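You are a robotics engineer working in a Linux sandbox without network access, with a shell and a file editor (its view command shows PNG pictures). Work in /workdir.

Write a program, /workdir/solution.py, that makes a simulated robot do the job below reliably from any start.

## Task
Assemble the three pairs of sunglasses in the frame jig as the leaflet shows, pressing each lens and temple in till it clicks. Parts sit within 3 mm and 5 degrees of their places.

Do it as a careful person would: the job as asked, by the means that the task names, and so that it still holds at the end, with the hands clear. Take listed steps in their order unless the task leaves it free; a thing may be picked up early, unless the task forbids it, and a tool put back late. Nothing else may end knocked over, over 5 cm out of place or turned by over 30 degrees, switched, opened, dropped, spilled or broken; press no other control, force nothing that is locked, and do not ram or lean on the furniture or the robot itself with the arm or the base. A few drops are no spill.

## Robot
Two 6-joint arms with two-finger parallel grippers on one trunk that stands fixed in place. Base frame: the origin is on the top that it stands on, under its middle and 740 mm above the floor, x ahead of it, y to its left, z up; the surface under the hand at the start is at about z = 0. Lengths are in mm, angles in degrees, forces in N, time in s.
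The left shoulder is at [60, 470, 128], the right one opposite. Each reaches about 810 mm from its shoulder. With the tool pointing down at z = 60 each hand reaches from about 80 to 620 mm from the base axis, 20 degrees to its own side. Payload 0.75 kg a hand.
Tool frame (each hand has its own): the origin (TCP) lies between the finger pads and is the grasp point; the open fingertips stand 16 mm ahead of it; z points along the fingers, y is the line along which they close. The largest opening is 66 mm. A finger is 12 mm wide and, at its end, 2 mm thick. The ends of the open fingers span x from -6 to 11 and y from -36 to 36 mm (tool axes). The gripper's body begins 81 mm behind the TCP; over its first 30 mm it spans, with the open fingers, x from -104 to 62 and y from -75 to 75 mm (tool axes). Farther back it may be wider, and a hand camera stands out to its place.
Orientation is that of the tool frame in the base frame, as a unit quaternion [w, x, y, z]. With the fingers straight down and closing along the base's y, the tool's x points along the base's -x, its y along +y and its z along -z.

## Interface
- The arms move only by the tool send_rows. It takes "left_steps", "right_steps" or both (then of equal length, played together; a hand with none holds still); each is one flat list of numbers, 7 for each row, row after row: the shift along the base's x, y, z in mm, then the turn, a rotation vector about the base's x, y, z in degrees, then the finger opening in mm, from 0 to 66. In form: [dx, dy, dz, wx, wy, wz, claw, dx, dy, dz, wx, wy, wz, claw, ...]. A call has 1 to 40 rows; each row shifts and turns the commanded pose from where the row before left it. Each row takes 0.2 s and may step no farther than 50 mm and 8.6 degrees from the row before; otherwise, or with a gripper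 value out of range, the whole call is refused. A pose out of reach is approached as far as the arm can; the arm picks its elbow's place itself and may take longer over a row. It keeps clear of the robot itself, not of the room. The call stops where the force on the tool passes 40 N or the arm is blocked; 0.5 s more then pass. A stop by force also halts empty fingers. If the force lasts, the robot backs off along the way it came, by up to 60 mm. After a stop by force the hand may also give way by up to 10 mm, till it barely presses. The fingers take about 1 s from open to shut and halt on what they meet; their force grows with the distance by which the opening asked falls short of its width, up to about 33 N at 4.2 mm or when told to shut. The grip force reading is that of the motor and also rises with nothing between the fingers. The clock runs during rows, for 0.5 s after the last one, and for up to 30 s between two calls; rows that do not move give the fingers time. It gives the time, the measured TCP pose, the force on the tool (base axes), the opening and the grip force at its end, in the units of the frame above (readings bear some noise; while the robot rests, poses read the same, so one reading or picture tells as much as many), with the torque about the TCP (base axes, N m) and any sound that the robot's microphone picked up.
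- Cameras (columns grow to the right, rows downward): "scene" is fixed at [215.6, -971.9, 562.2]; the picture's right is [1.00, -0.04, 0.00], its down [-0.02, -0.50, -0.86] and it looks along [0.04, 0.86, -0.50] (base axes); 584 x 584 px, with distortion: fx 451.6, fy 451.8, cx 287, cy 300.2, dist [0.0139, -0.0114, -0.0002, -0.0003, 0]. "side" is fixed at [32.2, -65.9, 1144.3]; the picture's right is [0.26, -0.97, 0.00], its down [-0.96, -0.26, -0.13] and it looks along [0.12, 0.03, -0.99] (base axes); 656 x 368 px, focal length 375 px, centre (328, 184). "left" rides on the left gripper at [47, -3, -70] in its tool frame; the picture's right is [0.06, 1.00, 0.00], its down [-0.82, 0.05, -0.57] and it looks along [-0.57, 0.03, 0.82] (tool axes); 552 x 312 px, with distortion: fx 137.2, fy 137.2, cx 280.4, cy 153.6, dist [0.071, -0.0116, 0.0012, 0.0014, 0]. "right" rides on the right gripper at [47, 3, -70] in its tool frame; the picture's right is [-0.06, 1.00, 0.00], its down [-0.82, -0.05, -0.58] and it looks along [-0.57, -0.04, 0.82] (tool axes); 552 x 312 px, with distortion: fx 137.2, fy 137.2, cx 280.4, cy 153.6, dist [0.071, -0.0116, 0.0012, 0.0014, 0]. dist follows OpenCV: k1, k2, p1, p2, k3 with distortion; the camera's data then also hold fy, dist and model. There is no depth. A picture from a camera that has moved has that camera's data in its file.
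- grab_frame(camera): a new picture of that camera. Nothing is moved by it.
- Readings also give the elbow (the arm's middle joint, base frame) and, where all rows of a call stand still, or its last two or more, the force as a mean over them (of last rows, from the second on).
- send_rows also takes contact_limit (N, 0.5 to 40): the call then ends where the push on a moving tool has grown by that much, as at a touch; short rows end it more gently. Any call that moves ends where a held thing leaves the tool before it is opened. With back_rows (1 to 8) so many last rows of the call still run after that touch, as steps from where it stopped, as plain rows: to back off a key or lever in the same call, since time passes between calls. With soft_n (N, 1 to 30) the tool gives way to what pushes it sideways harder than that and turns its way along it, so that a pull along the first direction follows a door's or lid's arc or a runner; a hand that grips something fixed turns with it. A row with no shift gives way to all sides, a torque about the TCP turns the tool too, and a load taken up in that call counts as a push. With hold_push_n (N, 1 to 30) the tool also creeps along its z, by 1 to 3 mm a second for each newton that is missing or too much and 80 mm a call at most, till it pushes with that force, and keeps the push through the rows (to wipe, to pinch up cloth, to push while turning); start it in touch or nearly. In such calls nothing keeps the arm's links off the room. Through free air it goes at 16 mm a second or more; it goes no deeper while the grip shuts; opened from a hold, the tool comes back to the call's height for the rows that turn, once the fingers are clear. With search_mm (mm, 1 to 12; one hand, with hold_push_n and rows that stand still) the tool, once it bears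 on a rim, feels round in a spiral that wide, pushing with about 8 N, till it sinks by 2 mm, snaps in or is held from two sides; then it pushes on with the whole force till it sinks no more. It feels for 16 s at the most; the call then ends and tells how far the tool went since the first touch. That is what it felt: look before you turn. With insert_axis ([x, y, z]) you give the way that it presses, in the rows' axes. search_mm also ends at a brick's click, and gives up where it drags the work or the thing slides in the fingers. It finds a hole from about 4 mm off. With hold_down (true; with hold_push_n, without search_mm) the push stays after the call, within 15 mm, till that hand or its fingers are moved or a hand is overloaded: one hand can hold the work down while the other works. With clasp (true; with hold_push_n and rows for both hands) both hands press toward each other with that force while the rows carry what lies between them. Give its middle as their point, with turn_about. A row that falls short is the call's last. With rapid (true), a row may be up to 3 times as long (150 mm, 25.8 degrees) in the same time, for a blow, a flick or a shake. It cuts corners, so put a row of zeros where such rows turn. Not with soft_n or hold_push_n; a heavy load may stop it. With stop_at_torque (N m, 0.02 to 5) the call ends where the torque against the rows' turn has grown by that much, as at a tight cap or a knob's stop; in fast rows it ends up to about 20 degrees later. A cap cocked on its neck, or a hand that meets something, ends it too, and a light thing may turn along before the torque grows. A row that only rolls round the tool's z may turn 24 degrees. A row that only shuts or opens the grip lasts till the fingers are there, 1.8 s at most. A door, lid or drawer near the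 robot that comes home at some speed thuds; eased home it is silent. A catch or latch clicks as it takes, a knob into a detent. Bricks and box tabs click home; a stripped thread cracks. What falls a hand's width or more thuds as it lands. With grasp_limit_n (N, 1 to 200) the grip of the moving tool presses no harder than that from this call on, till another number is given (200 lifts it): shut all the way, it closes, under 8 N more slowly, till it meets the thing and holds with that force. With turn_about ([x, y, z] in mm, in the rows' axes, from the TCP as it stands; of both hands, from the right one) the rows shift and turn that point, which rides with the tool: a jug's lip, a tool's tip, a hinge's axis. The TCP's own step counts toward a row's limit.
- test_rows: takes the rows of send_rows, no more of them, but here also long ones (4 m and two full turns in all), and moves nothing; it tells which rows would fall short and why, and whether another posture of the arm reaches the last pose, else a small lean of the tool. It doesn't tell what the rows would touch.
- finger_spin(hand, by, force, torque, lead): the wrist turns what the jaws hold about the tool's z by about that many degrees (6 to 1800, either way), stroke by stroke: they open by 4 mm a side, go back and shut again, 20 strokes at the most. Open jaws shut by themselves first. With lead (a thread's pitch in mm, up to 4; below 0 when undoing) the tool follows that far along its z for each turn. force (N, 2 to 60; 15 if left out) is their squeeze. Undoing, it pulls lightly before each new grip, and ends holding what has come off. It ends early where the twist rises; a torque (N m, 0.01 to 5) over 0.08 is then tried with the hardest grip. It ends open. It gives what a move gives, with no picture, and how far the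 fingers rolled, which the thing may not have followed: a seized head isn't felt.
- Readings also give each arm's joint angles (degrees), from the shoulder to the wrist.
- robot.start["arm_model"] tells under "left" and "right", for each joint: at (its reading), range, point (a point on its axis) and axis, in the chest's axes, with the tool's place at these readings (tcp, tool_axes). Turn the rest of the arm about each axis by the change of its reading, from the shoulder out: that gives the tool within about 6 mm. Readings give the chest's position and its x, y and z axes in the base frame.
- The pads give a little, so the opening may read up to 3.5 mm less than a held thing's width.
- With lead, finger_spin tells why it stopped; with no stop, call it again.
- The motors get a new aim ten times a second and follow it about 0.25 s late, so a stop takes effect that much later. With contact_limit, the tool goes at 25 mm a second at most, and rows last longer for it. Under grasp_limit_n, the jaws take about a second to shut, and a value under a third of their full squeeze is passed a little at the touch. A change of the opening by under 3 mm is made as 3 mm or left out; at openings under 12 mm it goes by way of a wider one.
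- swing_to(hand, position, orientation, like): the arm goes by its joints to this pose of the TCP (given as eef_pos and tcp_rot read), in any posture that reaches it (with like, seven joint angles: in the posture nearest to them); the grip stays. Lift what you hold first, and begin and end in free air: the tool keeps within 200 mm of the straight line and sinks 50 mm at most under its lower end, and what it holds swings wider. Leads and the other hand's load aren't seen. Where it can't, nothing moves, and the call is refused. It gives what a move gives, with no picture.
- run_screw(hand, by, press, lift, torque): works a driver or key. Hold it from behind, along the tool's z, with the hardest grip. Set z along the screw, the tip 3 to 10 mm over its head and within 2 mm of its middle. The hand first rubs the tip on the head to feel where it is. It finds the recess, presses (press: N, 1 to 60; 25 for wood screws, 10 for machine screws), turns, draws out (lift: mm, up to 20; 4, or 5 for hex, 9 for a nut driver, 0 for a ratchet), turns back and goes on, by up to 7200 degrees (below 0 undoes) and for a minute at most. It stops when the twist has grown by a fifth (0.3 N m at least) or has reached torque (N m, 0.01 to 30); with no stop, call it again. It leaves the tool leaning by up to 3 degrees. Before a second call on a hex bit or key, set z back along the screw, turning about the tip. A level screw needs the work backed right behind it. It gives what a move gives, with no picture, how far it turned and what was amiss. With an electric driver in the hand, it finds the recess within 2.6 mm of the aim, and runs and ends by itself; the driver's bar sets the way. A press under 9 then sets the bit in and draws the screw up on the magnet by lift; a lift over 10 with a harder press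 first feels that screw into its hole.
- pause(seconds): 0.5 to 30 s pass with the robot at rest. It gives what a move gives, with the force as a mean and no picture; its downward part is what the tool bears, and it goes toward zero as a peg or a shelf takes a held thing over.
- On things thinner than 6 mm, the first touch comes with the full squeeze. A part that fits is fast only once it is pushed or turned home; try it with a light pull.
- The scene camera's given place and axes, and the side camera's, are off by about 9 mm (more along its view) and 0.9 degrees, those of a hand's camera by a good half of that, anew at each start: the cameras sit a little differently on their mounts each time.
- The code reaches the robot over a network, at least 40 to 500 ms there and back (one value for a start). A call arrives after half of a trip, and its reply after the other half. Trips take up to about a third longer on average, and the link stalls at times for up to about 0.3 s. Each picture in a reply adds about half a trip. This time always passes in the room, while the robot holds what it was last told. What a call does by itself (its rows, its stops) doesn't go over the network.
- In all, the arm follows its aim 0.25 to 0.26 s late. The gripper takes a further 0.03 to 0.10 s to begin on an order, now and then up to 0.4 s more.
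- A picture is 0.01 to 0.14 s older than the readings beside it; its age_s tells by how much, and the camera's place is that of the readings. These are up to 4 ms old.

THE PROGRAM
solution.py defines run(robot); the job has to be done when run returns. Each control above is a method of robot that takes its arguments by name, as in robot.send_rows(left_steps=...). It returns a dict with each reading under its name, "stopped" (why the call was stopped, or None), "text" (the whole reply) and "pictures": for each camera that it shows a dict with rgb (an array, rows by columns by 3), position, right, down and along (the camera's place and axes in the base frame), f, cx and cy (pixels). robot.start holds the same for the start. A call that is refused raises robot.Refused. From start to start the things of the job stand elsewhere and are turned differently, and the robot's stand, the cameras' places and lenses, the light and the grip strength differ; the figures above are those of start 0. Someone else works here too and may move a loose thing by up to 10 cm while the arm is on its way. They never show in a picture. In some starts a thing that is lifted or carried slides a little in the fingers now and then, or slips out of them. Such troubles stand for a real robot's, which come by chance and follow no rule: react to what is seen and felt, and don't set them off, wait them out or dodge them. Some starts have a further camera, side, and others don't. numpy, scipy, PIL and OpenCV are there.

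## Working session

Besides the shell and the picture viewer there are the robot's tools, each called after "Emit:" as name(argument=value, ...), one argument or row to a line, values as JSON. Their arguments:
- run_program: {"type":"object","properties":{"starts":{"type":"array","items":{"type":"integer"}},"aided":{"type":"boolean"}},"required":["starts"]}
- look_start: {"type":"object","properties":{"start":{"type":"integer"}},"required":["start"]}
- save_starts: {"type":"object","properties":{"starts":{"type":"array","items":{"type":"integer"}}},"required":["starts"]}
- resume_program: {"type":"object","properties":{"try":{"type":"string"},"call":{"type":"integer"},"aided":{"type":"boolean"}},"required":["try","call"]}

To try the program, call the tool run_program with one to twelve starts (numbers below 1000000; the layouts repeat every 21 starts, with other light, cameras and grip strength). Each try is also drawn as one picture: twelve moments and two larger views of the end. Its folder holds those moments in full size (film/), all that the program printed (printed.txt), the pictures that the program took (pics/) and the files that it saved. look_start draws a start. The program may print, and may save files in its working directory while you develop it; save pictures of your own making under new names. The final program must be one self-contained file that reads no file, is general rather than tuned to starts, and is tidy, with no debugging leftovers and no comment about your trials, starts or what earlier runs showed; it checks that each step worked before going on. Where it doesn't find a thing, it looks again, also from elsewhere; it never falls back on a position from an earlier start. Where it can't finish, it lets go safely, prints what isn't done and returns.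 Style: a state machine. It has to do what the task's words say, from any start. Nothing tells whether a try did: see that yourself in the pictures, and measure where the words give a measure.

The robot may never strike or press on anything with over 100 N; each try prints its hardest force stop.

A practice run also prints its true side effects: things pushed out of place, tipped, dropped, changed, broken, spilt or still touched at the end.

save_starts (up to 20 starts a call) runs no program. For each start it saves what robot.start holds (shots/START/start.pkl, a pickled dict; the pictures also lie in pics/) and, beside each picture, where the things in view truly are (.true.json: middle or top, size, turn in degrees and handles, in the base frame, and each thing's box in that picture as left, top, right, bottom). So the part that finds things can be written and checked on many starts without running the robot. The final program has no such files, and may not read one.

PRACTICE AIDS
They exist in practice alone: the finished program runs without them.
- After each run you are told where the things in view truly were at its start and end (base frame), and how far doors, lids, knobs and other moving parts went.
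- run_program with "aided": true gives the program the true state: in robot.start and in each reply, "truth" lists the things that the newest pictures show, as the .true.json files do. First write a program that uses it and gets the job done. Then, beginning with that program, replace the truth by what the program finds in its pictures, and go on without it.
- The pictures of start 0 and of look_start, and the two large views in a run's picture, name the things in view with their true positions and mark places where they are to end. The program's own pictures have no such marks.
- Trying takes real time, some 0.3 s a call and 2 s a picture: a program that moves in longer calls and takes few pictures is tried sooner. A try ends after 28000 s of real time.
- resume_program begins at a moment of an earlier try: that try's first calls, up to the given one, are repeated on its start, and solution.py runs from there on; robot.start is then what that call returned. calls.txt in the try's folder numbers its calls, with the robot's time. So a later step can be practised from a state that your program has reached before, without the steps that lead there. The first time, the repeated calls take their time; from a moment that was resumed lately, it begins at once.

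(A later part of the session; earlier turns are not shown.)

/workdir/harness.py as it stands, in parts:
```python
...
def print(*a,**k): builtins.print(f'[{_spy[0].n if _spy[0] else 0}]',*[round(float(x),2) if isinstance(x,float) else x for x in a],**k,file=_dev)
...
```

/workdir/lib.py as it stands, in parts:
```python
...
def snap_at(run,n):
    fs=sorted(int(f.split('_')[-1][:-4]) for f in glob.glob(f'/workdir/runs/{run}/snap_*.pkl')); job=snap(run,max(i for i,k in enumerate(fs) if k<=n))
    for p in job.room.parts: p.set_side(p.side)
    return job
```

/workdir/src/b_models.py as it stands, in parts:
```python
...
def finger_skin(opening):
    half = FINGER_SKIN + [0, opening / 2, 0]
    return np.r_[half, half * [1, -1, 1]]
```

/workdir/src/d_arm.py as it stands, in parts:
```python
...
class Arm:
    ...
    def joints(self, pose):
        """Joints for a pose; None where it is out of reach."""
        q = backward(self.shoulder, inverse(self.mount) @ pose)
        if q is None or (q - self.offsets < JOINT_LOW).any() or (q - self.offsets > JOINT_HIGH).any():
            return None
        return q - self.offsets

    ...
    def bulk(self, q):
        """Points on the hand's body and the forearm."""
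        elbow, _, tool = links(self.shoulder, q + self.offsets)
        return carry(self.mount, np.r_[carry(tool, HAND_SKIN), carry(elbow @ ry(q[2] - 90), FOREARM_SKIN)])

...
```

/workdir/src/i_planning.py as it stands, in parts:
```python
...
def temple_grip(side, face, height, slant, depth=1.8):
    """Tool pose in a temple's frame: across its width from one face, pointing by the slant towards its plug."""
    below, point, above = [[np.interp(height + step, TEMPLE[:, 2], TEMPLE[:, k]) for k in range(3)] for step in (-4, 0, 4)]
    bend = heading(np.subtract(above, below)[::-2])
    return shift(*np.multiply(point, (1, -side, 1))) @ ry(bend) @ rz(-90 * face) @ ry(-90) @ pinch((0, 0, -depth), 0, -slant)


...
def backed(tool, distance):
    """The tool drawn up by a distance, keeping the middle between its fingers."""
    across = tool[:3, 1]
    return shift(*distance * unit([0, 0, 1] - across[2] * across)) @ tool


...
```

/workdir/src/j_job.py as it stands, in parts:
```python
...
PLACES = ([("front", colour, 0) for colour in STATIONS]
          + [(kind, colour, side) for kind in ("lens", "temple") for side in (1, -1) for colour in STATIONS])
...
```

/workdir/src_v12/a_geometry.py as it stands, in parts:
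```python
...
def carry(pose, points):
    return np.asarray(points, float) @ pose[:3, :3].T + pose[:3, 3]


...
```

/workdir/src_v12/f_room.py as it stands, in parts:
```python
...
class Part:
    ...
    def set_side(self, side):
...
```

```bash
cd /workdir && cat src/b_models.py && cat rng.sh sb.sh && cat lib.py
```

```text
# ---------------------------------------------------------------- shapes of the things

def oval(harmonics, angles):
    """Points of a closed curve given by the Fourier terms of its radius."""
    radius = harmonics[0] + sum(c * np.cos(k * angles) + s * np.sin(k * angles)
                                for k, (c, s) in enumerate(harmonics[1:], 1))
    return np.c_[radius * np.cos(angles), radius * np.sin(angles)]


def level(points, height):
    return np.c_[points, np.full(len(points), height)]


def prism(profile, ys):
    """Corners of an (x, z) profile drawn out along y."""
    return np.array([(x, y, z) for y in ys for x, z in profile], float)


def tube(sections):
    """Convex pieces between a row of cross-sections."""
    return [np.r_[a, b] for a, b in zip(sections, sections[1:])]


def mirrored(pieces, side):
    return [piece * [1, side, 1] for piece in pieces]


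def skin(xs, ys, zs, spacing):
    """Points on the faces of a box."""
    points = box(*[np.linspace(a, b, int(np.ceil((b - a) / spacing)) + 1) for a, b in (xs, ys, zs)])
    return points[((points == points.min(0)) | (points == points.max(0))).any(1)]


# The jig's frame: origin at mat level under the middle station, x towards the fronts' top edge.
JIG_TOP, EYE_CENTRE = 12.0, 34.5
STATIONS = {"red": 80.0, "brown": 0.0, "black": -80.0}
LENS_COLOURS = {"red": "grey", "brown": "orange", "black": "green"}
PRINTED_EYE = (27.67, (0, 0.72), (-2.32, -0.37), (-1.57, 0.01), (-0.89, 0.01), (0.47, -0.12), (0.28, 0.08), (0.1, 0))
JIG_PLATE = box((-125.3, 122.7), (-97, 97), (0, JIG_TOP))
SEATS = [box((station - 1, station + 23), (65 * side, 78 * side), (JIG_TOP, 20))
         for station in STATIONS.values() for side in (1, -1)]

POST_TOP, POSTS = 23.3, box((-76, 0, 76), (-37, 37), [0])
TRAY = [box((-105, 105), (-68, 68), (0, 6))] + [box((-10, 10), (-10, 10), (6, POST_TOP)) + post for post in POSTS]
REST = [box((-115, 115), (-80, 80), (0, 6.5))] + [box((-108, 108), (y - 3.5, y + 3.5), (6, 18)) for y in (-58, -11, 11, 58)]
HOLDER = [box((-100, 100), (-40, 40), (0, 34))]
LEAFLET, LEAFLET_LEAN = [box((0, 8), (-210, 210), (0, 290)), box((0, 60), (-130, 130), (0, 290))], 22.0
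TRUNK = [box((-80, 62), (-62, 62), (0, 40)), box((-80, 35), (-35, 35), (0, 700))]
PEDESTAL = [box((-200, 102), (-102, 102), (0, 14)), box((-60, 60), (-60, 60), (0, 170))]
NEIGHBOURS = [box((-250, 900), (-900, -605), (0, 250)), box((-150, 900), (470, 900), (0, 170)), box((430, 900), (-900, 900), (0, 900))]


def printed_lines():
    angles = np.linspace(0, 2 * np.pi, 44, endpoint=False)
    ring, ahead = oval(PRINTED_EYE, angles), oval(PRINTED_EYE, angles + 0.01)
    points, tangents = [], []
    for station, side in itertools.product(STATIONS.values(), (-1, 1)):
        points.append(level((ring + [station, EYE_CENTRE]) * [1, side], JIG_TOP))
        tangents.append(level(unit(ahead - ring) * [1, side], 0))
    return np.concatenate(points), np.concatenate(tangents)


# A front lies on its face, its left eye at +y. A lens has the axes of its front.
EYE = (20.08, (-0.6, 0.71), (-2.73, -0.43), (-1.29, -0.03), (-0.74, 0.12), (0.55, -0.14), (0.44, 0.08), (0.14, 0))
AROUND = np.linspace(0, 2 * np.pi, 29)
RIM_TOP, SOCKET_MOUTH = 5.7, np.array([10.9, 66.4, 11.8])
LENS_SEAT, LENS_THICKNESS, LENS_WIDTH = 2.0, 2.5, 34.2


def eye_ring(outward):
    """The edge of the left eye's opening, moved outward by some millimetres."""
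    normals = unit(oval(EYE, AROUND + 0.01) - oval(EYE, AROUND - 0.01))[:, ::-1] * [1, -1]
    return oval(EYE, AROUND) + normals * np.reshape(outward, (-1, 1))


def front_pieces():
    wall = 6.46 + 0.98 * np.cos(AROUND) + 0.28 * np.cos(2 * AROUND) - 0.19 * np.cos(3 * AROUND)
    profile = [(0, 0.7), (0.9, 0), (wall - 1, 0), (wall, 3.1), (wall, 4.8),
               (wall - 0.85, RIM_TOP), (1.8, RIM_TOP), (0, 2.4)]
    rim = np.stack([level(eye_ring(outward) + [0, EYE_CENTRE], z) for outward, z in profile], 1)
    bridge = [prism([(x + 3 * np.cos(a), 3 + 3.6 * np.sin(a)) for a in np.radians(np.arange(0, 360, 45))], [y])
              for x, y in ((11.2, 0), (10.9, 4), (9.5, 9.5))]
    hinge = [box((5.6, 16.2), (62.5, 70.3), (0, SOCKET_MOUTH[2])), box((5.6, 16.2), (60, 62.5), (0, 6.5))]
    nose_pad = np.array([(-4.9, 8.9, 10.5), (-9.1, 12.2, 8.3), (-0.5, 6.9, 7.3), (-9, 9.8, 7.5), (0, 9.5, 5), (-15, 14, 5)])
    half = tube(rim) + tube(bridge) + hinge + [nose_pad]
    return half + mirrored(half, -1)


def front_spine():
    half = np.r_[level(eye_ring(3.3)[1:] + [0, EYE_CENTRE], 3), [(11, 2.5, 3), (11, 66.5, 3), (11, 66.5, 8)]]
    return np.r_[half, half * [1, -1, 1]]


def lens_pieces(side):
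    ring = eye_ring(0.6)
    return mirrored([np.r_[level(ring, 0), level(ring, LENS_THICKNESS)]], side)


def lens_spine(side):
    return level(np.r_[eye_ring(-3)[1:], 0.65 * eye_ring(0)[1::2]] * [1, side], 1.2)


# A temple stands on its plug, its hook towards -x. Knots of the right one: x, y, z, half width, half thickness.
TEMPLE = np.array([(0, 0, 11.2, 4.1, 1.8), (0, 0.15, 34.2, 3.75, 1.7), (0, 0.6, 54.2, 3.3, 1.65), (0, 1.3, 71.2, 2.9, 1.6),
                   (0, 2.15, 84.2, 2.6, 1.55), (-0.6, 2.95, 93.2, 2.45, 1.5), (-2.55, 3.8, 101.2, 2.4, 1.55),
                   (-5.95, 4.8, 109.2, 2.4, 1.6), (-11.05, 6, 117.2, 2.7, 1.65), (-17.55, 7.25, 125.2, 3.1, 1.7),
                   (-24.65, 8.8, 133.2, 3.6, 1.8), (-34.4, 11.05, 144, 3.55, 1.6)])
PLUG_LENGTH, TEMPLE_THICKNESS = 6.0, 3.5


def temple_pieces(side):
    across = unit(np.gradient(TEMPLE[:, :3] * [1, 0, 1], axis=0))[:, ::-1] * [1, 0, -1]
    octagon = [(1, 0.7), (0.78, 1), (-0.78, 1), (-1, 0.7), (-1, -0.7), (-0.78, -1), (0.78, -1), (1, -0.7)]
    arm = np.stack([TEMPLE[:, :3] + u * across * TEMPLE[:, 3:4] + v * TEMPLE[:, 4:] * [0, 1, 0] for u, v in octagon], 1)
    metal = [box((-2.8, 2.8), (-1.3, 1.3), (0, PLUG_LENGTH)), box((-4.3, 4.3), (-2.3, 2.3), (PLUG_LENGTH, TEMPLE[0, 2]))]
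    return mirrored(metal + tube(arm), -side)


def temple_spine(side):
    heights = np.arange(1.5, 144, 3.5)
    return np.stack([np.interp(heights, np.r_[0, TEMPLE[:, 2]], np.r_[0, TEMPLE[:, k]]) for k in range(3)], 1) * [1, -side, 1]


# The hand, in the tool's frame.
FINGERTIP, SHUT_OVERLAP, PAD_MIDDLE = 16.9, 2.1, 3.6
FINGER = [
    np.r_[box((-1.44, 8.58), (-0.13, 1.82), [FINGERTIP]),
          [(-31.2, 8.29, -65.8), (13.2, 8.29, -65.8), (18.7, 23.92, -33.7), (-15.4, 23.92, -29.8), (14.6, 23.92, -65.8)]],
    prism([(17.7, -58.7), (21.2, -58.0), (23.9, -56.4), (25.4, -54.8), (26.5, -52.9), (27.1, -50.8),
           (27.4, -48.3), (26.9, -45.5), (25.4, -42.5), (16.6, -33.2)], (12, 26.51)),
    box((-0.4, 19.6), (12, 26.51), (-71.8, -54.8)),
]
FINGER_SKIN = np.r_[
    np.concatenate([skin((-1.5 - 0.36 * back, 8.6 + 0.2 * back), (0.1 * back, 1.8 + 0.47 * back),
                         (FINGERTIP - back,) * 2, 3.5 + 0.2 * back) for back in (0, 3, 7, 12, 18, 26, 35, 45)]),
    skin((-31, 28), (8, 27), (-70, -38), 16), skin((-26, 26), (0, 42), (-84, -68), 18)]
HAND_BOXES = [((-30, 30), (-75, 75), (-111, -81)), ((30, 62), (-14, 14), (-96, -64)),
              ((-106, -52), (-23, 23), (-145, -95)), ((-52, -30), (-18, 18), (-145, -111)),
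              ((-30, 30), (-30, 30), (-222, -111))]
HAND_SKIN = np.concatenate([skin(*limits, 16) for limits in HAND_BOXES])
FOREARM_SKIN = skin((40, FOREARM), (-32, 32), (-25, 25), 26)


def fingers(opening):
    half = (opening if opening > 0.3 else -SHUT_OVERLAP) / 2
    return [(piece + [0, half, 0]) * [1, side, 1] for side in (1, -1) for piece in FINGER]


def finger_skin(opening):
    half = FINGER_SKIN + [0, opening / 2, 0]
    return np.r_[half, half * [1, -1, 1]]
rng () 
{ 
    awk -F'[][]' -v a=$2 -v b=$3 '$2>=a && $2<=b' runs/$1/dev.txt | grep -vE "\] (CHOOSE|PLAN) " | cut -c1-${4:-200}
}
ov () 
{ 
    grep -E "   for |inspect|instead|known|spotted|INJECT|SEARCH|SETBACK|DONE" runs/$1/dev.txt | awk -F'[][]' -v a=$2 -v b=$3 '$2>=a && $2<=b' | sed 's/ cost.*//; s/ \[[0-9, ]*\] / /; s/  */ /g' | cut -c1-120
}
#!/bin/bash
for d in runs/$1_start*; do echo == $d $(tail -1 $d/printed.txt | cut -c1-60) attempts $(grep -c "   over" $d/dev.txt); grep -E "SETBACK|stopped|Traceback|left the tool" $d/dev.txt | sed "s/\[' .*//" | cut -c1-130 | uniq -c -f1 | sed 's/^ *//' ; done
import os,glob,pickle,time
os.environ.setdefault('OMP_NUM_THREADS','1'); os.environ.setdefault('OPENBLAS_NUM_THREADS','1')
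_here=os.environ.get('SRC','/workdir/src')
for _f in sorted(glob.glob(_here+'/*.py')): exec(compile(open(_f).read(),_f,'exec'))
np.set_printoptions(precision=2,suppress=True,linewidth=200)
cv2.setNumThreads(1)
def load(run): return pickle.load(open(glob.glob(f'/workdir/runs/{run}/log.pkl')[0],'rb'))
def draw(shot,items,s=3,crop=None,gamma=0.8):
    """items: (pieces,pose) or points"""
    im=cv2.resize((255*(shot.rgb[...,::-1]/255)**gamma).astype(np.uint8),None,fx=s,fy=s,interpolation=cv2.INTER_CUBIC)
    C=[(0,255,255),(255,0,255),(255,255,0),(0,128,255),(255,255,255)]; allp=[]
    for k,it in enumerate(items):
        P=silhouette(shot,it[0],it[1],2.0)[0] if isinstance(it,tuple) else np.reshape(it,(-1,3))
        uv=(shot.pixels(P)+0.5)*s-0.5; allp.append(uv)
        for u in uv:
            if np.abs(u).max()<1e4: cv2.circle(im,(int(u[0]*16),int(u[1]*16)),12,C[k%5],-1,cv2.LINE_AA,4)
    if crop:
        c=np.median(allp[0],0) if crop[0]<0 else None; w,h=abs(crop[0])*s,crop[1]*s
        if c is None: c=(allp[0].min(0)+allp[0].max(0))/2
        im=cv2.getRectSubPix(im,(int(w),int(h)),(float(np.round(c[0])),float(np.round(c[1]))))
    return im
from util import sheet,plot
def unpack(d):
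    s=Shot.__new__(Shot); s.surface=None; s.__dict__.update(d); s.rgb=s.rgb.astype(np.float32); return s
def shots(run):
    out=[]
    for e in load(run):
        if e['kind']=='shot': s=unpack(e['shot']); s.side=e['side']; s.truth=e['truth']; s.n=e['n']; out.append(s)
    return out
def ortho(shot,T,xs,ys,res=.15,gamma=.8,grid=10):
    """view of plane z=0 of frame T; x to the right, y up"""
    X,Y=np.meshgrid(np.arange(*xs,res),np.arange(ys[1],ys[0],-res)); P=carry(T,np.dstack([X,Y,0*X]))
    im=cv2.remap(shot.rgb,shot.pixels(P).astype(np.float32),None,cv2.INTER_CUBIC)
    im=np.ascontiguousarray((255*(np.clip(im[...,::-1],0,255)/255)**gamma).astype(np.uint8))
    if grid:
        for x in np.arange(np.ceil(xs[0]/grid)*grid,xs[1],grid):
            for y in np.arange(np.ceil(ys[0]/grid)*grid,ys[1],grid):
                cv2.circle(im,(int((x-xs[0])/res),int((ys[1]-y)/res)),3 if x==0 or y==0 else 1,(0,255,255),-1)
    return im
def mounts(run): e=load(run)[-1]; return dict(left=e['mounts'][0],right=e['mounts'][1]),e['T']
class Spy: pass
exec(open('/workdir/p_plain.py').read())
import traceback
def snap(run,k=-1):
    f=sorted(glob.glob(f'/workdir/runs/{run}/snap_*.pkl'),key=lambda f:int(f.split('_')[-1][:-4]))[k]
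    return from_plain(pickle.load(open(f,'rb'))['obj'],None)

def shot_at(run,n):
    d=pickle.load(open(glob.glob(f'/workdir/runs/{run}/shot_{n}.pkl')[0],'rb')); s=unpack(d['shot']); s.side=d['side']; s.truth=d['truth']; return s
def shot_ids(run): return sorted(int(f.split('_')[-1][:-4]) for f in glob.glob(f'/workdir/runs/{run}/shot_*.pkl'))
def label(im,t): return cv2.putText(np.ascontiguousarray(im),str(t),(5,22),0,.7,(0,255,255),2)
def show(ims,cols=2,out='v/a.png'):
    if os.path.exists(out): os.remove(out)
    sheet(ims,out,cols,1,False)
def pic(s,k=1.4,g=.75): return cv2.resize((255*(s.rgb[...,::-1]/255)**g).astype(np.uint8),None,fx=k,fy=k,interpolation=cv2.INTER_CUBIC)
def snap_at(run,n):
    fs=sorted(int(f.split('_')[-1][:-4]) for f in glob.glob(f'/workdir/runs/{run}/snap_*.pkl')); job=snap(run,max(i for i,k in enumerate(fs) if k<=n))
    for p in job.room.parts: p.set_side(p.side)
    return job
```

```bash
cd /workdir && ./sb.sh 052 && . ./rng.sh && ov 052_start95 0 100000 | grep -E "for |DONE|INJECT|SEARCH|SETBACK" | tail -42
```

```text
== runs/052_start104 filled 14 setbacks 5 t 1997.3 attempts 12
1 [719] SETBACK injected drop 
2 [759] SETBACK the fingers did not get hold of a temple 
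1 [877] SETBACK injected drop 
1 [1046] SETBACK the black pair's left temple cannot be gripped 
== runs/052_start84 filled 14 setbacks 2 t 2025.4 attempts 10
2 [646] SETBACK injected drop 
== runs/052_start86 filled 13 setbacks 10 t 2831.8 attempts 18
1 [333]    >> t=577.6 stopped in row 2 (right hand): the force on the tool passed its limit at 40 N (the readings are from after the
2 [743] SETBACK injected drop 
1 [1095] SETBACK the temple did not click 
1 [1128] SETBACK the brown pair's right temple cannot be gripped 
1 [1265]    >> t=2023.0 stopped in row 6 (right hand): the held thing left the tool; the commanded pose is now the measured one
1 [1265] SETBACK the right arm was stopped on its way 
1 [1297] SETBACK the front is not seen in its seat 
1 [1336]    >> t=2163.1 stopped in row 1 (left hand): the force on the tool passed its limit at 40 N (the readings are from after th
2 [1339] SETBACK the fingers did not get hold of a front 
1 [1482] SETBACK the right arm cannot be steered finely enough 
1 [1517] SETBACK the fingers did not get hold of a front 
1 [1715] Setbacks on the way: injected drop; injected drop; the temple did not click; the brown pair's right temple cannot be grippe
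== runs/052_start88 filled 15 setbacks 2 t 1880.5 attempts 20
2 [619] SETBACK injected drop 
== runs/052_start91 filled 15 setbacks 7 t 3181.0 attempts 34
1 [205] SETBACK injected drop 
1 [371] SETBACK the right arm cannot be steered finely enough 
2 [763] SETBACK injected drop 
2 [1398] SETBACK the temple did not click 
1 [1669] SETBACK the fingers did not get hold of a temple 
== runs/052_start92 filled 14 setbacks 3 t 1915.2 attempts 11
1 [497] SETBACK the right arm cannot be steered finely enough 
2 [786] SETBACK injected drop 
== runs/052_start93 filled 15 setbacks 3 t 1871.5 attempts 8
3 [178] SETBACK injected drop 
== runs/052_start95 filled 14 setbacks 3 t 2531.2 attempts 14
3 [241] SETBACK injected drop 
== runs/052_start97 filled 14 setbacks 3 t 2126.0 attempts 6
1 [211] SETBACK injected drop 
1 [615] SETBACK the fingers did not get hold of a temple 
1 [734] SETBACK injected drop 
== runs/052_start98 filled 15 setbacks 3 t 1834.2 attempts 11
1 [603] SETBACK the front is not seen in its seat 
2 [670] SETBACK injected drop 
[277] for the red pair's left lens : assemble red lens 1 [ -0. -163.13 25.25] right
[337] DONE the red pair's left lens
[337] for the brown pair's left lens : assemble brown lens 1 [ -76.14 -163.79 24.29] right
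[387] DONE the brown pair's left lens
[387] for the black pair's left lens : assemble black lens 1 [ 76.32 -162.54 26.45] right
[421] DONE the black pair's left lens
[421] for the red pair's right lens : assemble red lens -1 [ 0.61 -236.6 26.26] right
[477] DONE the red pair's right lens
[477] for the brown pair's right lens : assemble brown lens -1 [ -75.63 -237.4 24.55] right
[531] DONE the brown pair's right lens
[531] for the black pair's right lens : assemble black lens -1 [ 76.67 -236.05 26.11] right
[569] DONE the black pair's right lens
[569] for the red pair's left temple : assemble red temple 1 [ -27.29 -488.42 4.04] right
[639] DONE the red pair's left temple
[639] for the brown pair's left temple : set aside brown temple 1 [-226.12 -129.78 1.51] left
[665] for the brown pair's left temple : assemble brown temple 1 [-191.47 -149.08 1.68] right
[701] DONE the brown pair's left temple
[701] for the black pair's left temple : set aside red temple -1 [ 143.42 -323.53 7.56] right
[731] for the black pair's left temple : set aside black temple -1 [ 152.95 -433.95 6.61] right
[760] for the black pair's left temple : set aside black temple 1 [ 73.01 -400.63 4.81] right
[783] for the black pair's left temple : assemble black temple 1 [-244.86 -225.01 2.29] right
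[791] INJECT drop black temple 1 [-72.53 67.57 65.91]
[793] SETBACK injected drop [' File "solution.py", line 1169, in go', ' arm.travel(self.route(arm, arm.reach(goal) if go
[818] for the red pair's right temple : assemble red temple -1 [-165.78 -122.72 2.74] right
[866] DONE the red pair's right temple
[866] for the brown pair's right temple : assemble brown temple -1 [-205.91 -300.14 2.86] right
[876] INJECT drop brown temple -1 [-119.42 -114. 86.58]
[878] SETBACK injected drop [' File "solution.py", line 1169, in go', ' arm.travel(self.route(arm, arm.reach(goal) if go
[906] for the brown pair's right temple : set aside brown temple -1 [ -7.84 -113.97 13.15] right
[933] for the brown pair's right temple : turn over brown temple -1 [-164.89 -127.06 2.26] right
[968] for the brown pair's right temple : assemble brown temple -1 [-164.73 -152.97 2.93] right
[1006] DONE the brown pair's right temple
[1006] for the black pair's right temple : assemble black temple -1 [-206.88 -148.52 2.85] right
[1105] DONE the black pair's right temple
[1105] for the black pair's left temple : set aside black temple 1 [-247.62 -251.45 2.24] right
[1129] for the black pair's left temple : set aside black temple 1 [-166.33 -149.7 2.2 ] right
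[1151] for the black pair's left temple : set aside black temple 1 [-166.47 -149.02 2.19] right
[1175] for the black pair's left temple : set aside black temple 1 [-166.44 -148.95 2.2 ] right
[1197] for the black pair's left temple : set aside black temple 1 [-165.18 -149.63 2.02] right
[1219] for the black pair's left temple : set aside black temple 1 [-164.52 -147.96 2.13] right
[1241] for the black pair's left temple : set aside black temple 1 [-166.64 -148.98 2.24] right
[1263] for the black pair's left temple : set aside black temple 1 [-165.96 -148.52 2.16] right
```

```bash
cd /workdir && cat src/d_arm.py
```

```text
# ---------------------------------------------------------------- an arm

class Setback(Exception):
    """A step did not go as planned and has to be tried anew."""


FRICTION_BAND = np.array([0.18, 0.6, 0.4, 0.2, 0.2, 0.2])
IDLE_BAND, LOAD_FRICTION = np.array([0.16, 0.46, 0.33, 0.14, 0.21, 0.17]), np.array([0, 0.5, 0.3, 0.3, 0, 0])
CREEP = np.array([0.17, 0.03, 0.1, 0.2, 0.2, 0.2])
JOINT_STIFFNESS = np.array([43.0, 265.0, 227.0, 78.0, 37.0, 10.4])
WEIGHT_SHARES, SAG = np.array([0.27, 0.465, 0.265]), np.array([0, 0.19, 0.11, 0.47, 0.25, 0])
STEP_NOISE = np.array([0.04, 0.06, 0.06, 0.15, 0.07, 0.15])
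OPEN, EMPTY, MID_REACH = 66.0, 1.5, 350.0


def sagging(q):
    """How far the arm's own weight turns each joint."""
    heights = [WEIGHT_SHARES @ np.array(links(np.zeros(3), q + step))[:, 2, 3] for step in np.r_[[np.zeros(6)], 0.01 * np.eye(6)]]
    return SAG * (heights[0] - heights[1:]) / 0.01


class Friction:
    """Running estimate of how the joints follow their aims.

    A joint only creeps until its aim lies beyond a lead plus or minus a band; both grow with the weight
    that it bears. Whenever the tool is told to turn, it also takes up a small unknown twist, which stays
    as long as it is only shifted.
    """

    def __init__(self):
        self.state, self.sag = np.r_[np.zeros(6), IDLE_BAND, 0, 0, 0], np.zeros(6)
        self.spread = np.diag(np.r_[0.25 * FRICTION_BAND, 0.25 * FRICTION_BAND, 0, 0, 0] ** 2)

    def band(self, sag):
        return self.state[6:12] + LOAD_FRICTION * np.abs(sag)

    def aim(self, q, way=0):
        """The aims that bring the joints to rest at q, each turning its way."""
        sag = sagging(q)
        return q + self.state[:6] - sag + way * self.band(sag)

    def disturb(self, drift, twist=0.0):
        if twist:
            self.state[12:] = self.spread[12:] = self.spread[:, 12:] = 0
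        self.spread += np.diag(np.r_[drift * FRICTION_BAND * [0.3, 1, 1, 1, 1, 0.3], 0.3 * drift * FRICTION_BAND, [twist] * 3] ** 2)

    def pull(self, gaps, twisting):
        return gaps + twisting @ self.state[12:] - self.state[:6] + self.sag

    def response(self, gaps, twisting):
        """How far the joints will move; twisting tells how a twist of the tool changes their aims."""
        pull, band = self.pull(gaps, twisting), self.band(self.sag)
        return pull - (1 - CREEP) * np.clip(pull, -band, band)

    def slack(self, gaps, twisting):
        """How far the aims could grow before the joints move."""
        return np.maximum(self.band(self.sag) - self.pull(gaps, twisting), 0)

    def learn(self, gaps, twisting, moved, noise):
        pull, band = self.pull(gaps, twisting), self.band(self.sag)
        way = np.where(np.abs(moved) > CREEP * band + 1.5 * noise, np.sign(moved), np.sign(pull) * (np.abs(pull) > band))
        share = np.where(way == 0, CREEP, 1)
        rows = np.c_[-np.diag(share), -np.diag(way * (1 - CREEP)), share[:, None] * twisting]
        gain = self.spread @ rows.T @ np.linalg.inv(rows @ self.spread @ rows.T + np.diag(noise**2))
        self.state += gain @ (moved - share * pull + way * (1 - CREEP) * band)
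        self.state[6:12] = np.clip(self.state[6:12], 0.3 * IDLE_BAND, 3 * IDLE_BAND)
        self.spread -= gain @ rows @ self.spread


class Arm:
    """One arm with its camera. Poses are true ones in the jig's frame, joints are as they are read."""

    def __init__(self, robot, side):
        self.robot, self.side, self.sign = robot, side, 1 if side == "left" else -1
        start = robot.start
        self.shoulder = np.add(start["chest position"], start["arm_model"][side]["point"][1])
        self.mount, self.offsets, self.friction = shift(-MID_REACH), np.zeros(6), Friction()
        self.claw, self.load, self.grip, self.other, self.clicked = OPEN, None, np.eye(4), None, False
        self.note(start)
        self.command, self.adrift = self.read_pose, True
        self.view = Shot(start["pictures"][side])
        self.read_camera = self.camera = inverse(self.read_pose) @ self.view.pose

    def note(self, reply):
        w, x, y, z = reply[self.side + "_tcp_rot"]
        self.read_pose = frame(Rotation.from_quat([x, y, z, w]).as_matrix(), reply[self.side + "_eef_pos"])
        q = backward(self.shoulder, self.read_pose)
        angles = np.delete(reply[self.side + "_joint angles"], 2) * np.where([1, 0, 0, 1, 0, 1], -self.sign, 1)
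        slopes = jacobian(self.shoulder, q)
        self.q = q + np.linalg.solve(slopes.T @ slopes + 0.7 * np.eye(6), 0.7 * np.clip(angles - q, -0.5, 0.5))
        self.opening, self.reply, self.friction.sag = reply[self.side + "_grip_width"], reply, sagging(self.q)

    def hear(self, reply):
        self.note(reply)
        self.other.note(reply)
        self.clicked |= any(sound in str(reply.get("heard")) for sound in ("snap", "click"))

    def place(self, q):
        return self.mount @ forward(self.shoulder, q + self.offsets)

    @property
    def pose(self):
        return self.place(self.q)

    @property
    def aim(self):
        return backward(self.shoulder, self.command)

    def joints(self, pose):
        """Joints for a pose; None where it is out of reach."""
        q = backward(self.shoulder, inverse(self.mount) @ pose)
        if q is None or (q - self.offsets < JOINT_LOW).any() or (q - self.offsets > JOINT_HIGH).any():
            return None
        return q - self.offsets

    def reach(self, pose):
        """Joints for a pose or, where that is just too far, for one a little nearer."""
        inward = unit(carry(self.mount, self.shoulder) - carry(pose, (0, 0, -HAND)))
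        for way in np.arange(0, 12, 0.25):
            q = self.joints(shift(*way * inward) @ pose)
            if q is not None:
                return q
        raise Setback(f"the {self.side} arm cannot reach that far")

    def bulk(self, q):
        """Points on the hand's body and the forearm."""
        elbow, _, tool = links(self.shoulder, q + self.offsets)
        return carry(self.mount, np.r_[carry(tool, HAND_SKIN), carry(elbow @ ry(q[2] - 90), FOREARM_SKIN)])

    def body(self, q):
        """Points on the forearm, the hand, its fingers and its load."""
        points = finger_skin(self.claw if self.load is None else self.opening)
        if self.load is not None:
            points = np.r_[points, carry(inverse(self.grip), self.load.spine)]
        return np.r_[self.bulk(q), carry(self.place(q), points)]

    def anchor(self):
        """Gives the arm an absolute goal where it is, so that its commanded pose is known exactly."""
        goal = forward(self.shoulder, self.friction.aim(self.q))
        x, y, z, w = Rotation.from_matrix(goal[:3, :3]).as_quat().tolist()
        try:
            self.hear(self.robot.swing_to(hand=self.side, position=goal[:3, 3].tolist(), orientation=[w, x, y, z],
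                                          like=self.reply[self.side + "_joint angles"]))
            self.command, self.adrift = self.read_pose if self.reply["stopped"] else goal, False
        except self.robot.Refused:
            pass

    def send(self, commands, **options):
        """Sends one row for each commanded pose; tells whether all of them ran."""
        for first in range(0, len(commands), 40):
            poses = [self.command, *commands[first:first + 40]]
            rows = [float(v) for a, b in zip(poses, poses[1:]) for v in (*difference(b, a), self.claw)]
            self.hear(self.robot.send_rows(**{self.side + "_steps": rows}, **options))
            if self.reply["stopped"] or "out of reach" in self.reply["text"]:
                self.command, self.adrift = self.read_pose, True
                return False
            self.command = poses[-1]
        return True

    def play(self, aims, **options):
        return self.send([forward(self.shoulder, aim) for aim in aims], **options)

    def paced(self, aims, length=45.0, angle=8.2):
        """The aims with as many between them as the limits of a row ask for."""
        rows, last = [], self.aim
        for aim in aims:
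            ways = [forward(self.shoulder, q) for q in np.linspace(last, aim, 9)]
            longest = np.max([(norm(step[:3]) / length, norm(step[3:]) / angle)
                              for step in map(difference, ways[1:], ways)])
            rows += list(np.linspace(last, aim, int(8 * longest) + 2)[1:])
            last = aim
        return rows

    def drive(self, aims, length=45.0):
        self.friction.disturb(0.06, 0.25)
        if not self.play(self.paced(aims, length)):
            raise Setback(f"the {self.side} arm was stopped on its way")

    def travel(self, waypoints):
        """A quick move by the joints through free air."""
        before = [self.q, *waypoints][-2]
        way = np.sign(waypoints[-1] - before) * (np.abs(waypoints[-1] - before) > FRICTION_BAND)
        aims = [self.friction.aim(q) for q in waypoints[:-1]] + [self.friction.aim(waypoints[-1], way)]
        self.drive(np.repeat(aims, 2, axis=0), 45.0 if self.load is None else 32.0)
        self.friction.disturb(0.15)
        self.learn_from(before, 0.35 * FRICTION_BAND + 0.1)

    def learn_from(self, before, noise):
        twisting = np.linalg.inv(jacobian(self.shoulder, self.q))[:, 3:]
        self.friction.learn(self.aim - before, twisting, self.q - before, noise)

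    def line(self, goal, pace):
        """Joints along the straight way to a pose, and the way each joint turns there."""
        poses = between(self.pose, goal, steps_needed(self.pose, goal, pace, pace / 2))
        path = np.array([self.q] + [self.reach(pose) for pose in poses])
        return path, np.clip(np.diff(path, axis=0) * len(poses) / 0.04, -1, 1)

    def glide(self, goal, pace=6.0, force=None):
        """A straight move in which each joint's aim leads it by its friction, ending in a push if one is given."""
        path, ways = self.line(goal, pace)
        aims = list(map(self.friction.aim, path, [ways[0], *ways]))
        if force is not None:
            aims += list(aims[-1] + np.linspace(0, 1, 2 + int(norm(force) / 3))[1:, None] * self.strain(force))
        self.drive(aims + aims[-1:])
        if force is None and not self.adrift:
            self.learn_from(path[0], 0.2 * FRICTION_BAND + 0.06)

    def descend(self, goal, point, tolerance=1.5):
        """Glides down to a pose, if need be anew, till a point on the tool is near its place and the shoulder leads."""
        if self.adrift:
            self.anchor()
        for again in (True, True, True, False):
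            shoulder = self.q[1]
            self.glide(goal)
            miss = carry(goal, point) - carry(self.pose, point)
            print('   descend', miss, difference(goal, self.pose)[3:], self.q[1] - shoulder)  # dev
            if not again or (norm(miss * [1, 1, 0.35]) < tolerance and self.q[1] > shoulder + 0.08):
                return
            self.glide(raised(goal, 16))

    def strain(self, force):
        """The turn of the joints' aims with which the fingertips exert a force."""
        slopes = jacobian(self.shoulder, self.q)
        levers = slopes[:3] + np.radians(np.cross(slopes[3:].T, FINGERTIP * self.read_pose[:3, 2])).T
        return np.degrees(np.degrees(levers.T @ (force @ self.mount[:3, :3])) / 1000 / JOINT_STIFFNESS)

    def pressing(self, step, most=32):
        """Presses down harder and harder till a click is heard, yielding each force."""
        base = self.friction.aim(self.q, self.line(raised(self.pose, -1), 6)[1][-1])
        for force in range(step, most + 1, step):
            if self.clicked or not self.play(self.paced([base + self.strain(np.array([0, 0, -force]))] * 3)):
                return
            yield force

    def relax(self):
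        """Puts each aim in the middle of its joint's band, so that the arm neither presses nor creeps."""
        self.drive([self.friction.aim(self.q)])

    def inch(self, point, miss, weights=(1, 1, 0.3), free=True):
        """One small shift of the command, chosen so that a point on the tool makes up for a miss.

        The shoulder is kept bearing on its friction, so that the tool can go on sinking evenly.
        """
        aiming = np.linalg.inv(jacobian(self.shoulder, self.aim))
        slopes = np.array([carry(self.place(self.q + 0.01 * step), point) for step in np.eye(6)]).T
        slopes = 100 * (slopes - carry(self.pose, point)[:, None])
        before, gaps, random = self.q, self.aim - self.q, np.random.default_rng(0)
        best = np.zeros(3)
        for spread in (10, 4, 1.5, 0.5, 0.15):
            shifts = np.r_[[best], best + random.normal(0, spread, (2000, 3))]
            ahead = gaps + shifts @ aiming[:, :3].T
            moves, slack = self.friction.response(ahead, aiming[:, 3:]), self.friction.slack(ahead, aiming[:, 3:])
            cost = norm(np.c_[(moves @ slopes.T - miss) * weights, 0.05 * shifts, 0.12 * moves * norm(slopes.T), 6 * slack[:, 1]])
            best = shifts[np.where(norm(shifts) > 1.1, cost, np.inf).argmin()]
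        if not self.send([shift(*best) @ self.command] * 2):
            raise Setback(f"the {self.side} arm was stopped on its way")
        if free:
            self.friction.disturb(0.04)
            self.friction.learn(self.aim - before, aiming[:, 3:], self.q - before, STEP_NOISE)

    def sink(self, point, goal, patience=2):
        """Lowers a point on the tool in small steps, steering it over a goal, till it is there or bears on something."""
        miss, stalls = goal - carry(self.pose, point), 0
        for _ in range(16):
            if miss[2] > -0.5 or norm(miss[:2]) > 3 or stalls == patience:
                break
            self.inch(point, np.maximum(miss, [-np.inf, -np.inf, min(-1.2, miss[2] / 3)]), free=miss[2] < -2.5)
            before, miss = miss, goal - carry(self.pose, point)
            stalls += -2.5 < miss[2] < before[2] + 0.3
        return miss

    def lower(self, goal, point, height, tolerance, patience=2):
        """Brings a point on the tool down to its place at a pose, from some height on in small steps."""
        for _ in range(4):
            self.descend(raised(goal, height), point)
            miss = self.sink(point, carry(goal, point), patience)
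            print('   sunk', miss)  # dev
            if norm(miss[:2]) < tolerance:
                return
            self.glide(raised(goal, height + 16))
        raise Setback(f"the {self.side} arm cannot be steered finely enough")

    def set_claw(self, claw, rows=3, **options):
        """Opens or shuts the fingers while the arm stands still."""
        self.claw = min(claw, OPEN)
        self.send([self.command] * rows, **options)

    def shut(self, squeeze):
        self.set_claw(0, 10, grasp_limit_n=squeeze)

    def look(self):
        """A picture with the fingers masked out."""
        shot = Shot(self.robot.grab_frame(camera=self.side)["pictures"][self.side])
        shot.q, shot.opening, shot.tool = self.q, self.opening, self.pose
        shot.pose = shot.tool @ self.camera
        shot.free &= 1 - shot.cover(fingers(self.opening), shot.tool, 2)
        return shot

    def foresee(self, tool):
        """The camera as it would stand with the tool in a pose, and what its fingers would leave free."""
        shot = copy.copy(self.view)
        shot.pose = tool @ self.camera
        shot.free = self.view.free & 1 - shot.cover(fingers(self.claw if self.load is None else self.opening), tool, 2)
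        return shot

    def viewpoint(self, target, distance, yaw, tilt=0.0, lean=0.0):
        """Tool pose from which the camera has a clear sight of a point."""
        return shift(*target) @ rz(yaw) @ DOWN @ ry(-tilt) @ rx(lean) @ shift(*[0.1 * distance, 0, -distance] - self.camera[:3, 3])
```

```bash
cd /workdir && cat > t76.py <<'EOF'
from lib import *
import sys
for run,n in (('052_start95',1130),('052_start84',99999),('052_start97',99999)):
    job=snap_at(run,n); room=job.room
    place=[p for p in PLACES if p not in job.filled][0]; print(run,place)
    goal,front=job.goal(place)
    part=[p for p in room.loose if p.kind=='temple'][0]; part.set_side(place[2])
    for arm in room.arms:
      print(arm.side,'shoulder',carry(arm.mount,arm.shoulder))
      gauge=room.gauge(arm,[*room.loose,arm.other,front],-1.5)
      for face in (-1,1):
        for height,slant in itertools.product((35,55,80),(30,23,45,60)):
            held=temple_grip(part.side,face,height,slant); tool=goal@held
            poses=[backed(tool,d) for d in (2.5,12,30)]
            js=[arm.joints(p) for p in [tool,*poses]]
            if any(q is None for q in js): print(face,height,slant,'X',end=' | '); continue
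            tips=np.concatenate([carry(p,finger_skin(20)) for p in poses]); bulk=np.concatenate([arm.bulk(q) for q in js[1::2]])
            print(face,height,slant,'%.1f %.1f'%(gauge(tips).min(),gauge(bulk).min()),end=' | ')
        print()
EOF
python t76.py
```

```text
052_start95 ('temple', 'black', 1)
left shoulder [-287.96  454.47  127.87]
-1 35 30 X | -1 35 23 X | -1 35 45 X | -1 35 60 7.1 10.2 | -1 55 30 X | -1 55 23 X | -1 55 45 X | -1 55 60 7.9 13.3 | -1 80 30 X | -1 80 23 X | -1 80 45 X | -1 80 60 9.6 21.7 | 
1 35 30 30.0 30.0 | 1 35 23 30.0 20.3 | 1 35 45 25.8 30.0 | 1 35 60 12.6 29.1 | 1 55 30 30.0 30.0 | 1 55 23 30.0 30.0 | 1 55 45 24.9 30.0 | 1 55 60 11.7 30.0 | 1 80 30 30.0 30.0 | 1 80 23 30.0 30.0 | 1 80 45 25.1 30.0 | 1 80 60 14.7 30.0 | 
right shoulder [-289.24 -493.42  127.49]
-1 35 30 24.1 -0.5 | -1 35 23 26.3 -1.4 | -1 35 45 11.6 1.3 | -1 35 60 7.1 10.2 | -1 55 30 22.0 -1.8 | -1 55 23 22.0 -1.9 | -1 55 45 10.9 2.1 | -1 55 60 7.9 13.3 | -1 80 30 18.1 -1.3 | -1 80 23 15.7 -1.9 | -1 80 45 13.8 0.8 | -1 80 60 9.6 21.7 | 
1 35 30 X | 1 35 23 X | 1 35 45 X | 1 35 60 X | 1 55 30 X | 1 55 23 X | 1 55 45 X | 1 55 60 X | 1 80 30 X | 1 80 23 X | 1 80 45 X | 1 80 60 X | 
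052_start84 ('temple', 'red', 1)
left shoulder [-294.24  448.87  128.44]
-1 35 30 X | -1 35 23 X | -1 35 45 X | -1 35 60 X | -1 55 30 X | -1 55 23 X | -1 55 45 X | -1 55 60 X | -1 80 30 X | -1 80 23 X | -1 80 45 X | -1 80 60 X | 
1 35 30 30.0 9.9 | 1 35 23 26.2 5.2 | 1 35 45 30.0 19.3 | 1 35 60 30.0 27.5 | 1 55 30 30.0 17.4 | 1 55 23 30.0 12.8 | 1 55 45 30.0 26.8 | 1 55 60 30.0 30.0 | 1 80 30 30.0 26.9 | 1 80 23 30.0 22.3 | 1 80 45 30.0 30.0 | 1 80 60 30.0 30.0 | 
right shoulder [-290.49 -494.98  128.72]
-1 35 30 26.3 0.2 | -1 35 23 26.2 -1.4 | -1 35 45 30.0 1.3 | -1 35 60 X | -1 55 30 22.8 -1.8 | -1 55 23 21.9 -1.9 | -1 55 45 30.0 2.2 | -1 55 60 X | -1 80 30 19.2 -1.3 | -1 80 23 16.8 -1.0 | -1 80 45 28.8 0.8 | -1 80 60 X | 
1 35 30 X | 1 35 23 X | 1 35 45 X | 1 35 60 X | 1 55 30 X | 1 55 23 X | 1 55 45 X | 1 55 60 X | 1 80 30 X | 1 80 23 X | 1 80 45 X | 1 80 60 X | 
052_start97 ('temple', 'red', 1)
left shoulder [-303.97  451.18  129.09]
-1 35 30 X | -1 35 23 X | -1 35 45 X | -1 35 60 X | -1 55 30 X | -1 55 23 X | -1 55 45 X | -1 55 60 X | -1 80 30 X | -1 80 23 X | -1 80 45 X | -1 80 60 X | 
1 35 30 30.0 30.0 | 1 35 23 30.0 30.0 | 1 35 45 30.0 30.0 | 1 35 60 30.0 30.0 | 1 55 30 30.0 30.0 | 1 55 23 30.0 30.0 | 1 55 45 30.0 30.0 | 1 55 60 30.0 30.0 | 1 80 30 30.0 30.0 | 1 80 23 30.0 30.0 | 1 80 45 30.0 30.0 | 1 80 60 30.0 30.0 | 
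right shoulder [-294.15 -493.63  128.67]
-1 35 30 26.5 0.4 | -1 35 23 26.4 -1.4 | -1 35 45 30.0 1.3 | -1 35 60 X | -1 55 30 22.9 -1.8 | -1 55 23 22.1 -1.8 | -1 55 45 30.0 2.1 | -1 55 60 X | -1 80 30 19.4 -1.3 | -1 80 23 17.0 -1.0 | -1 80 45 28.8 0.8 | -1 80 60 X | 
1 35 30 X | 1 35 23 X | 1 35 45 X | 1 35 60 X | 1 55 30 X | 1 55 23 X | 1 55 45 X | 1 55 60 X | 1 80 30 X | 1 80 23 X | 1 80 45 X | 1 80 60 X | 
```

```bash
cd /workdir && . ./rng.sh && ov 052_start92 780 100000 | head -70
```

```text
[784] INJECT drop black temple 1 [-88.61 46.17 294.24]
[786] SETBACK injected drop [' File "solution.py", line 1169, in go', ' arm.travel(self.route(arm, arm.reach(goal) if go
[796] inspect black temple 1 0.1 [-79.63 14.37 19.96] moved 23.22
[796] instead 0.7 [ 14.8 109.15 9.05]
[796] for the black pair's left temple : assemble black temple 1 [ 150.14 -291.69 1.31] right
[806] INJECT drop black temple 1 [ 148.78 -359.42 79.74]
[808] SETBACK injected drop [' File "solution.py", line 1169, in go', ' arm.travel(self.route(arm, arm.reach(goal) if go
[818] inspect black temple 1 0.4 [ 157.6 -293.01 3.87] moved 12.11
[818] instead 0.87 [ 166.74 -290.8 1.8 ]
[818] known 0.58 -0.07 1
[818] for the black pair's right temple : turn over black temple -1 [ 166.74 -290.8 1.8 ] right
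[853] inspect black temple -1 0.97 [-203.26 5.03 3.22] moved 4.9
[853] known 0.61 -0.22 -1
[853] for the red pair's right temple : assemble red temple -1 [-226.57 -149.44 2.65] right
[888] DONE the red pair's right temple
[888] for the brown pair's right temple : assemble brown temple -1 [-184.95 -149.32 3.32] right
[935] DONE the brown pair's right temple
[935] for the black pair's right temple : assemble black temple -1 [-203.26 5.03 3.22] right
[1056] DONE the black pair's right temple
[1056] SEARCH t 1695.2 cpu 103.18
[1088] spotted temple [(0.63, 5.0, 103.0, 12.0), (0.38, 52.0, 249.0, 21.0)]
[1090] SEARCH t 1754.4 cpu 120.6
[1116] spotted temple [(0.66, 5.0, 101.0, 14.0), (0.36, 5.0, 120.0, 7.0)]
[1118] SEARCH t 1809.2 cpu 138.55
[1148] spotted temple [(0.68, 5.0, 104.0, 11.0), (0.47, 39.0, 250.0, 20.0)]
[1150] SEARCH t 1860.0 cpu 157.03
[1180] spotted temple [(0.61, 5.0, 102.0, 13.0), (0.4, 55.0, 189.0, 10.0)]
```

```bash
cd /workdir && . ./rng.sh && ov 052_start104 715 100000 | head -80
```

```text
[717] INJECT drop black temple 1 [-16.02 -21.21 64.84]
[719] SETBACK injected drop [' File "solution.py", line 1169, in go', ' arm.travel(self.route(arm, arm.reach(goal) if go
[729] inspect black temple 1 0.23 [29.87 0.44 16.14] moved 30.11
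[729] instead 0.46 [ 38.79 169.33 4.58]
[739] inspect black temple 1 0.07 [ 26.41 181.27 25.68] moved 27.22
[739] instead 0.73 [ 30.92 245.14 21. ]
[747] inspect black temple 1 0.23 [ 44.93 261.55 15.76] moved 22.2
[747] instead 0.61 [ 15.83 215.76 21.39]
[747] known 0.6 0.04 1
[747] for the black pair's left temple : turn over black temple 1 [ 15.83 215.76 21.39] left
[759] SETBACK the fingers did not get hold of a temple [' File "solution.py", line 1785, in run', ' state = state()']
[769] inspect black temple 1 0.12 [ 13.53 200.73 14.62] moved 11.19
[769] instead 0.52 [ 22.72 112.39 18.53]
[773] inspect black temple 1 0.01 [ 35.06 106.31 15.78] moved 14.03
[773] instead 0.46 [-23.59 210.93 20.37]
[783] inspect black temple 1 0.34 [-32.12 235.11 22.14] moved 25.7
[783] instead 0.59 [-48.78 115.59 15.16]
[783] known 0.42 0.03 -1
[783] for the black pair's left temple : set aside black temple 1 [-48.78 115.59 15.16] left
[791] SETBACK the fingers did not get hold of a temple [' File "solution.py", line 1785, in run', ' state = state()']
[795] SEARCH t 1369.9 cpu 102.11
[825] spotted temple [(0.53, 91.0, 15.0, 16.0), (0.47, -241.0, 337.0, 17.0)]
[835] inspect None temple -1 0.48 [83.32 14.01 15.97] moved 7.39
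[835] instead 0.61 [83.75 14.91 18.67]
[835] known 0.61 0.02 1
[835] for the red pair's right temple : assemble red temple -1 [-149.65 -237.01 2.92] right
[865] DONE the red pair's right temple
[865] for the brown pair's right temple : assemble brown temple -1 [ 186.43 -299.37 3.1 ] right
[875] INJECT drop brown temple -1 [ 140.4 -164.11 130.61]
[877] SETBACK injected drop [' File "solution.py", line 1169, in go', ' arm.travel(self.route(arm, arm.reach(goal) if go
[887] inspect brown temple -1 0.52 [ 191.83 -229.19 0.74] moved 13.42
[887] instead 1.04 [ 178.39 -231.25 2.75]
[887] known 1.03 -0.22 1
[887] for the brown pair's right temple : set aside brown temple -1 [ 178.39 -231.25 2.75] right
[909] inspect brown temple -1 0.89 [-216. -75.7 3.34] moved 2.94
[909] known 1.06 -0.35 1
[909] for the brown pair's right temple : turn over brown temple -1 [-216. -75.7 3.34] right
[944] inspect brown temple -1 0.99 [-223.23 -146.86 3.24] moved 4.52
[944] known 1.02 -0.56 -1
[944] for the brown pair's right temple : assemble brown temple -1 [-223.23 -146.86 3.24] right
[977] DONE the brown pair's right temple
[977] for the black pair's right temple : assemble black temple -1 [-185.22 -146.66 3.37] right
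[1046] DONE the black pair's right temple
[1046] SETBACK the black pair's left temple cannot be gripped [' File "solution.py", line 1785, in run', ' state = state
[1050] SEARCH t 1826.2 cpu 148.05
[1076] spotted temple [(0.51, 89.0, 16.0, 18.0), (0.35, 30.0, -13.0, 15.0)]
[1078] SEARCH t 1884.2 cpu 166.03
[1108] spotted temple [(0.56, 94.0, 16.0, 15.0), (0.41, 12.0, 252.0, 18.0)]
[1110] SEARCH t 1937.9 cpu 184.31
[1140] spotted temple [(0.55, 92.0, 16.0, 16.0), (0.38, 34.0, -6.0, 23.0)]
```

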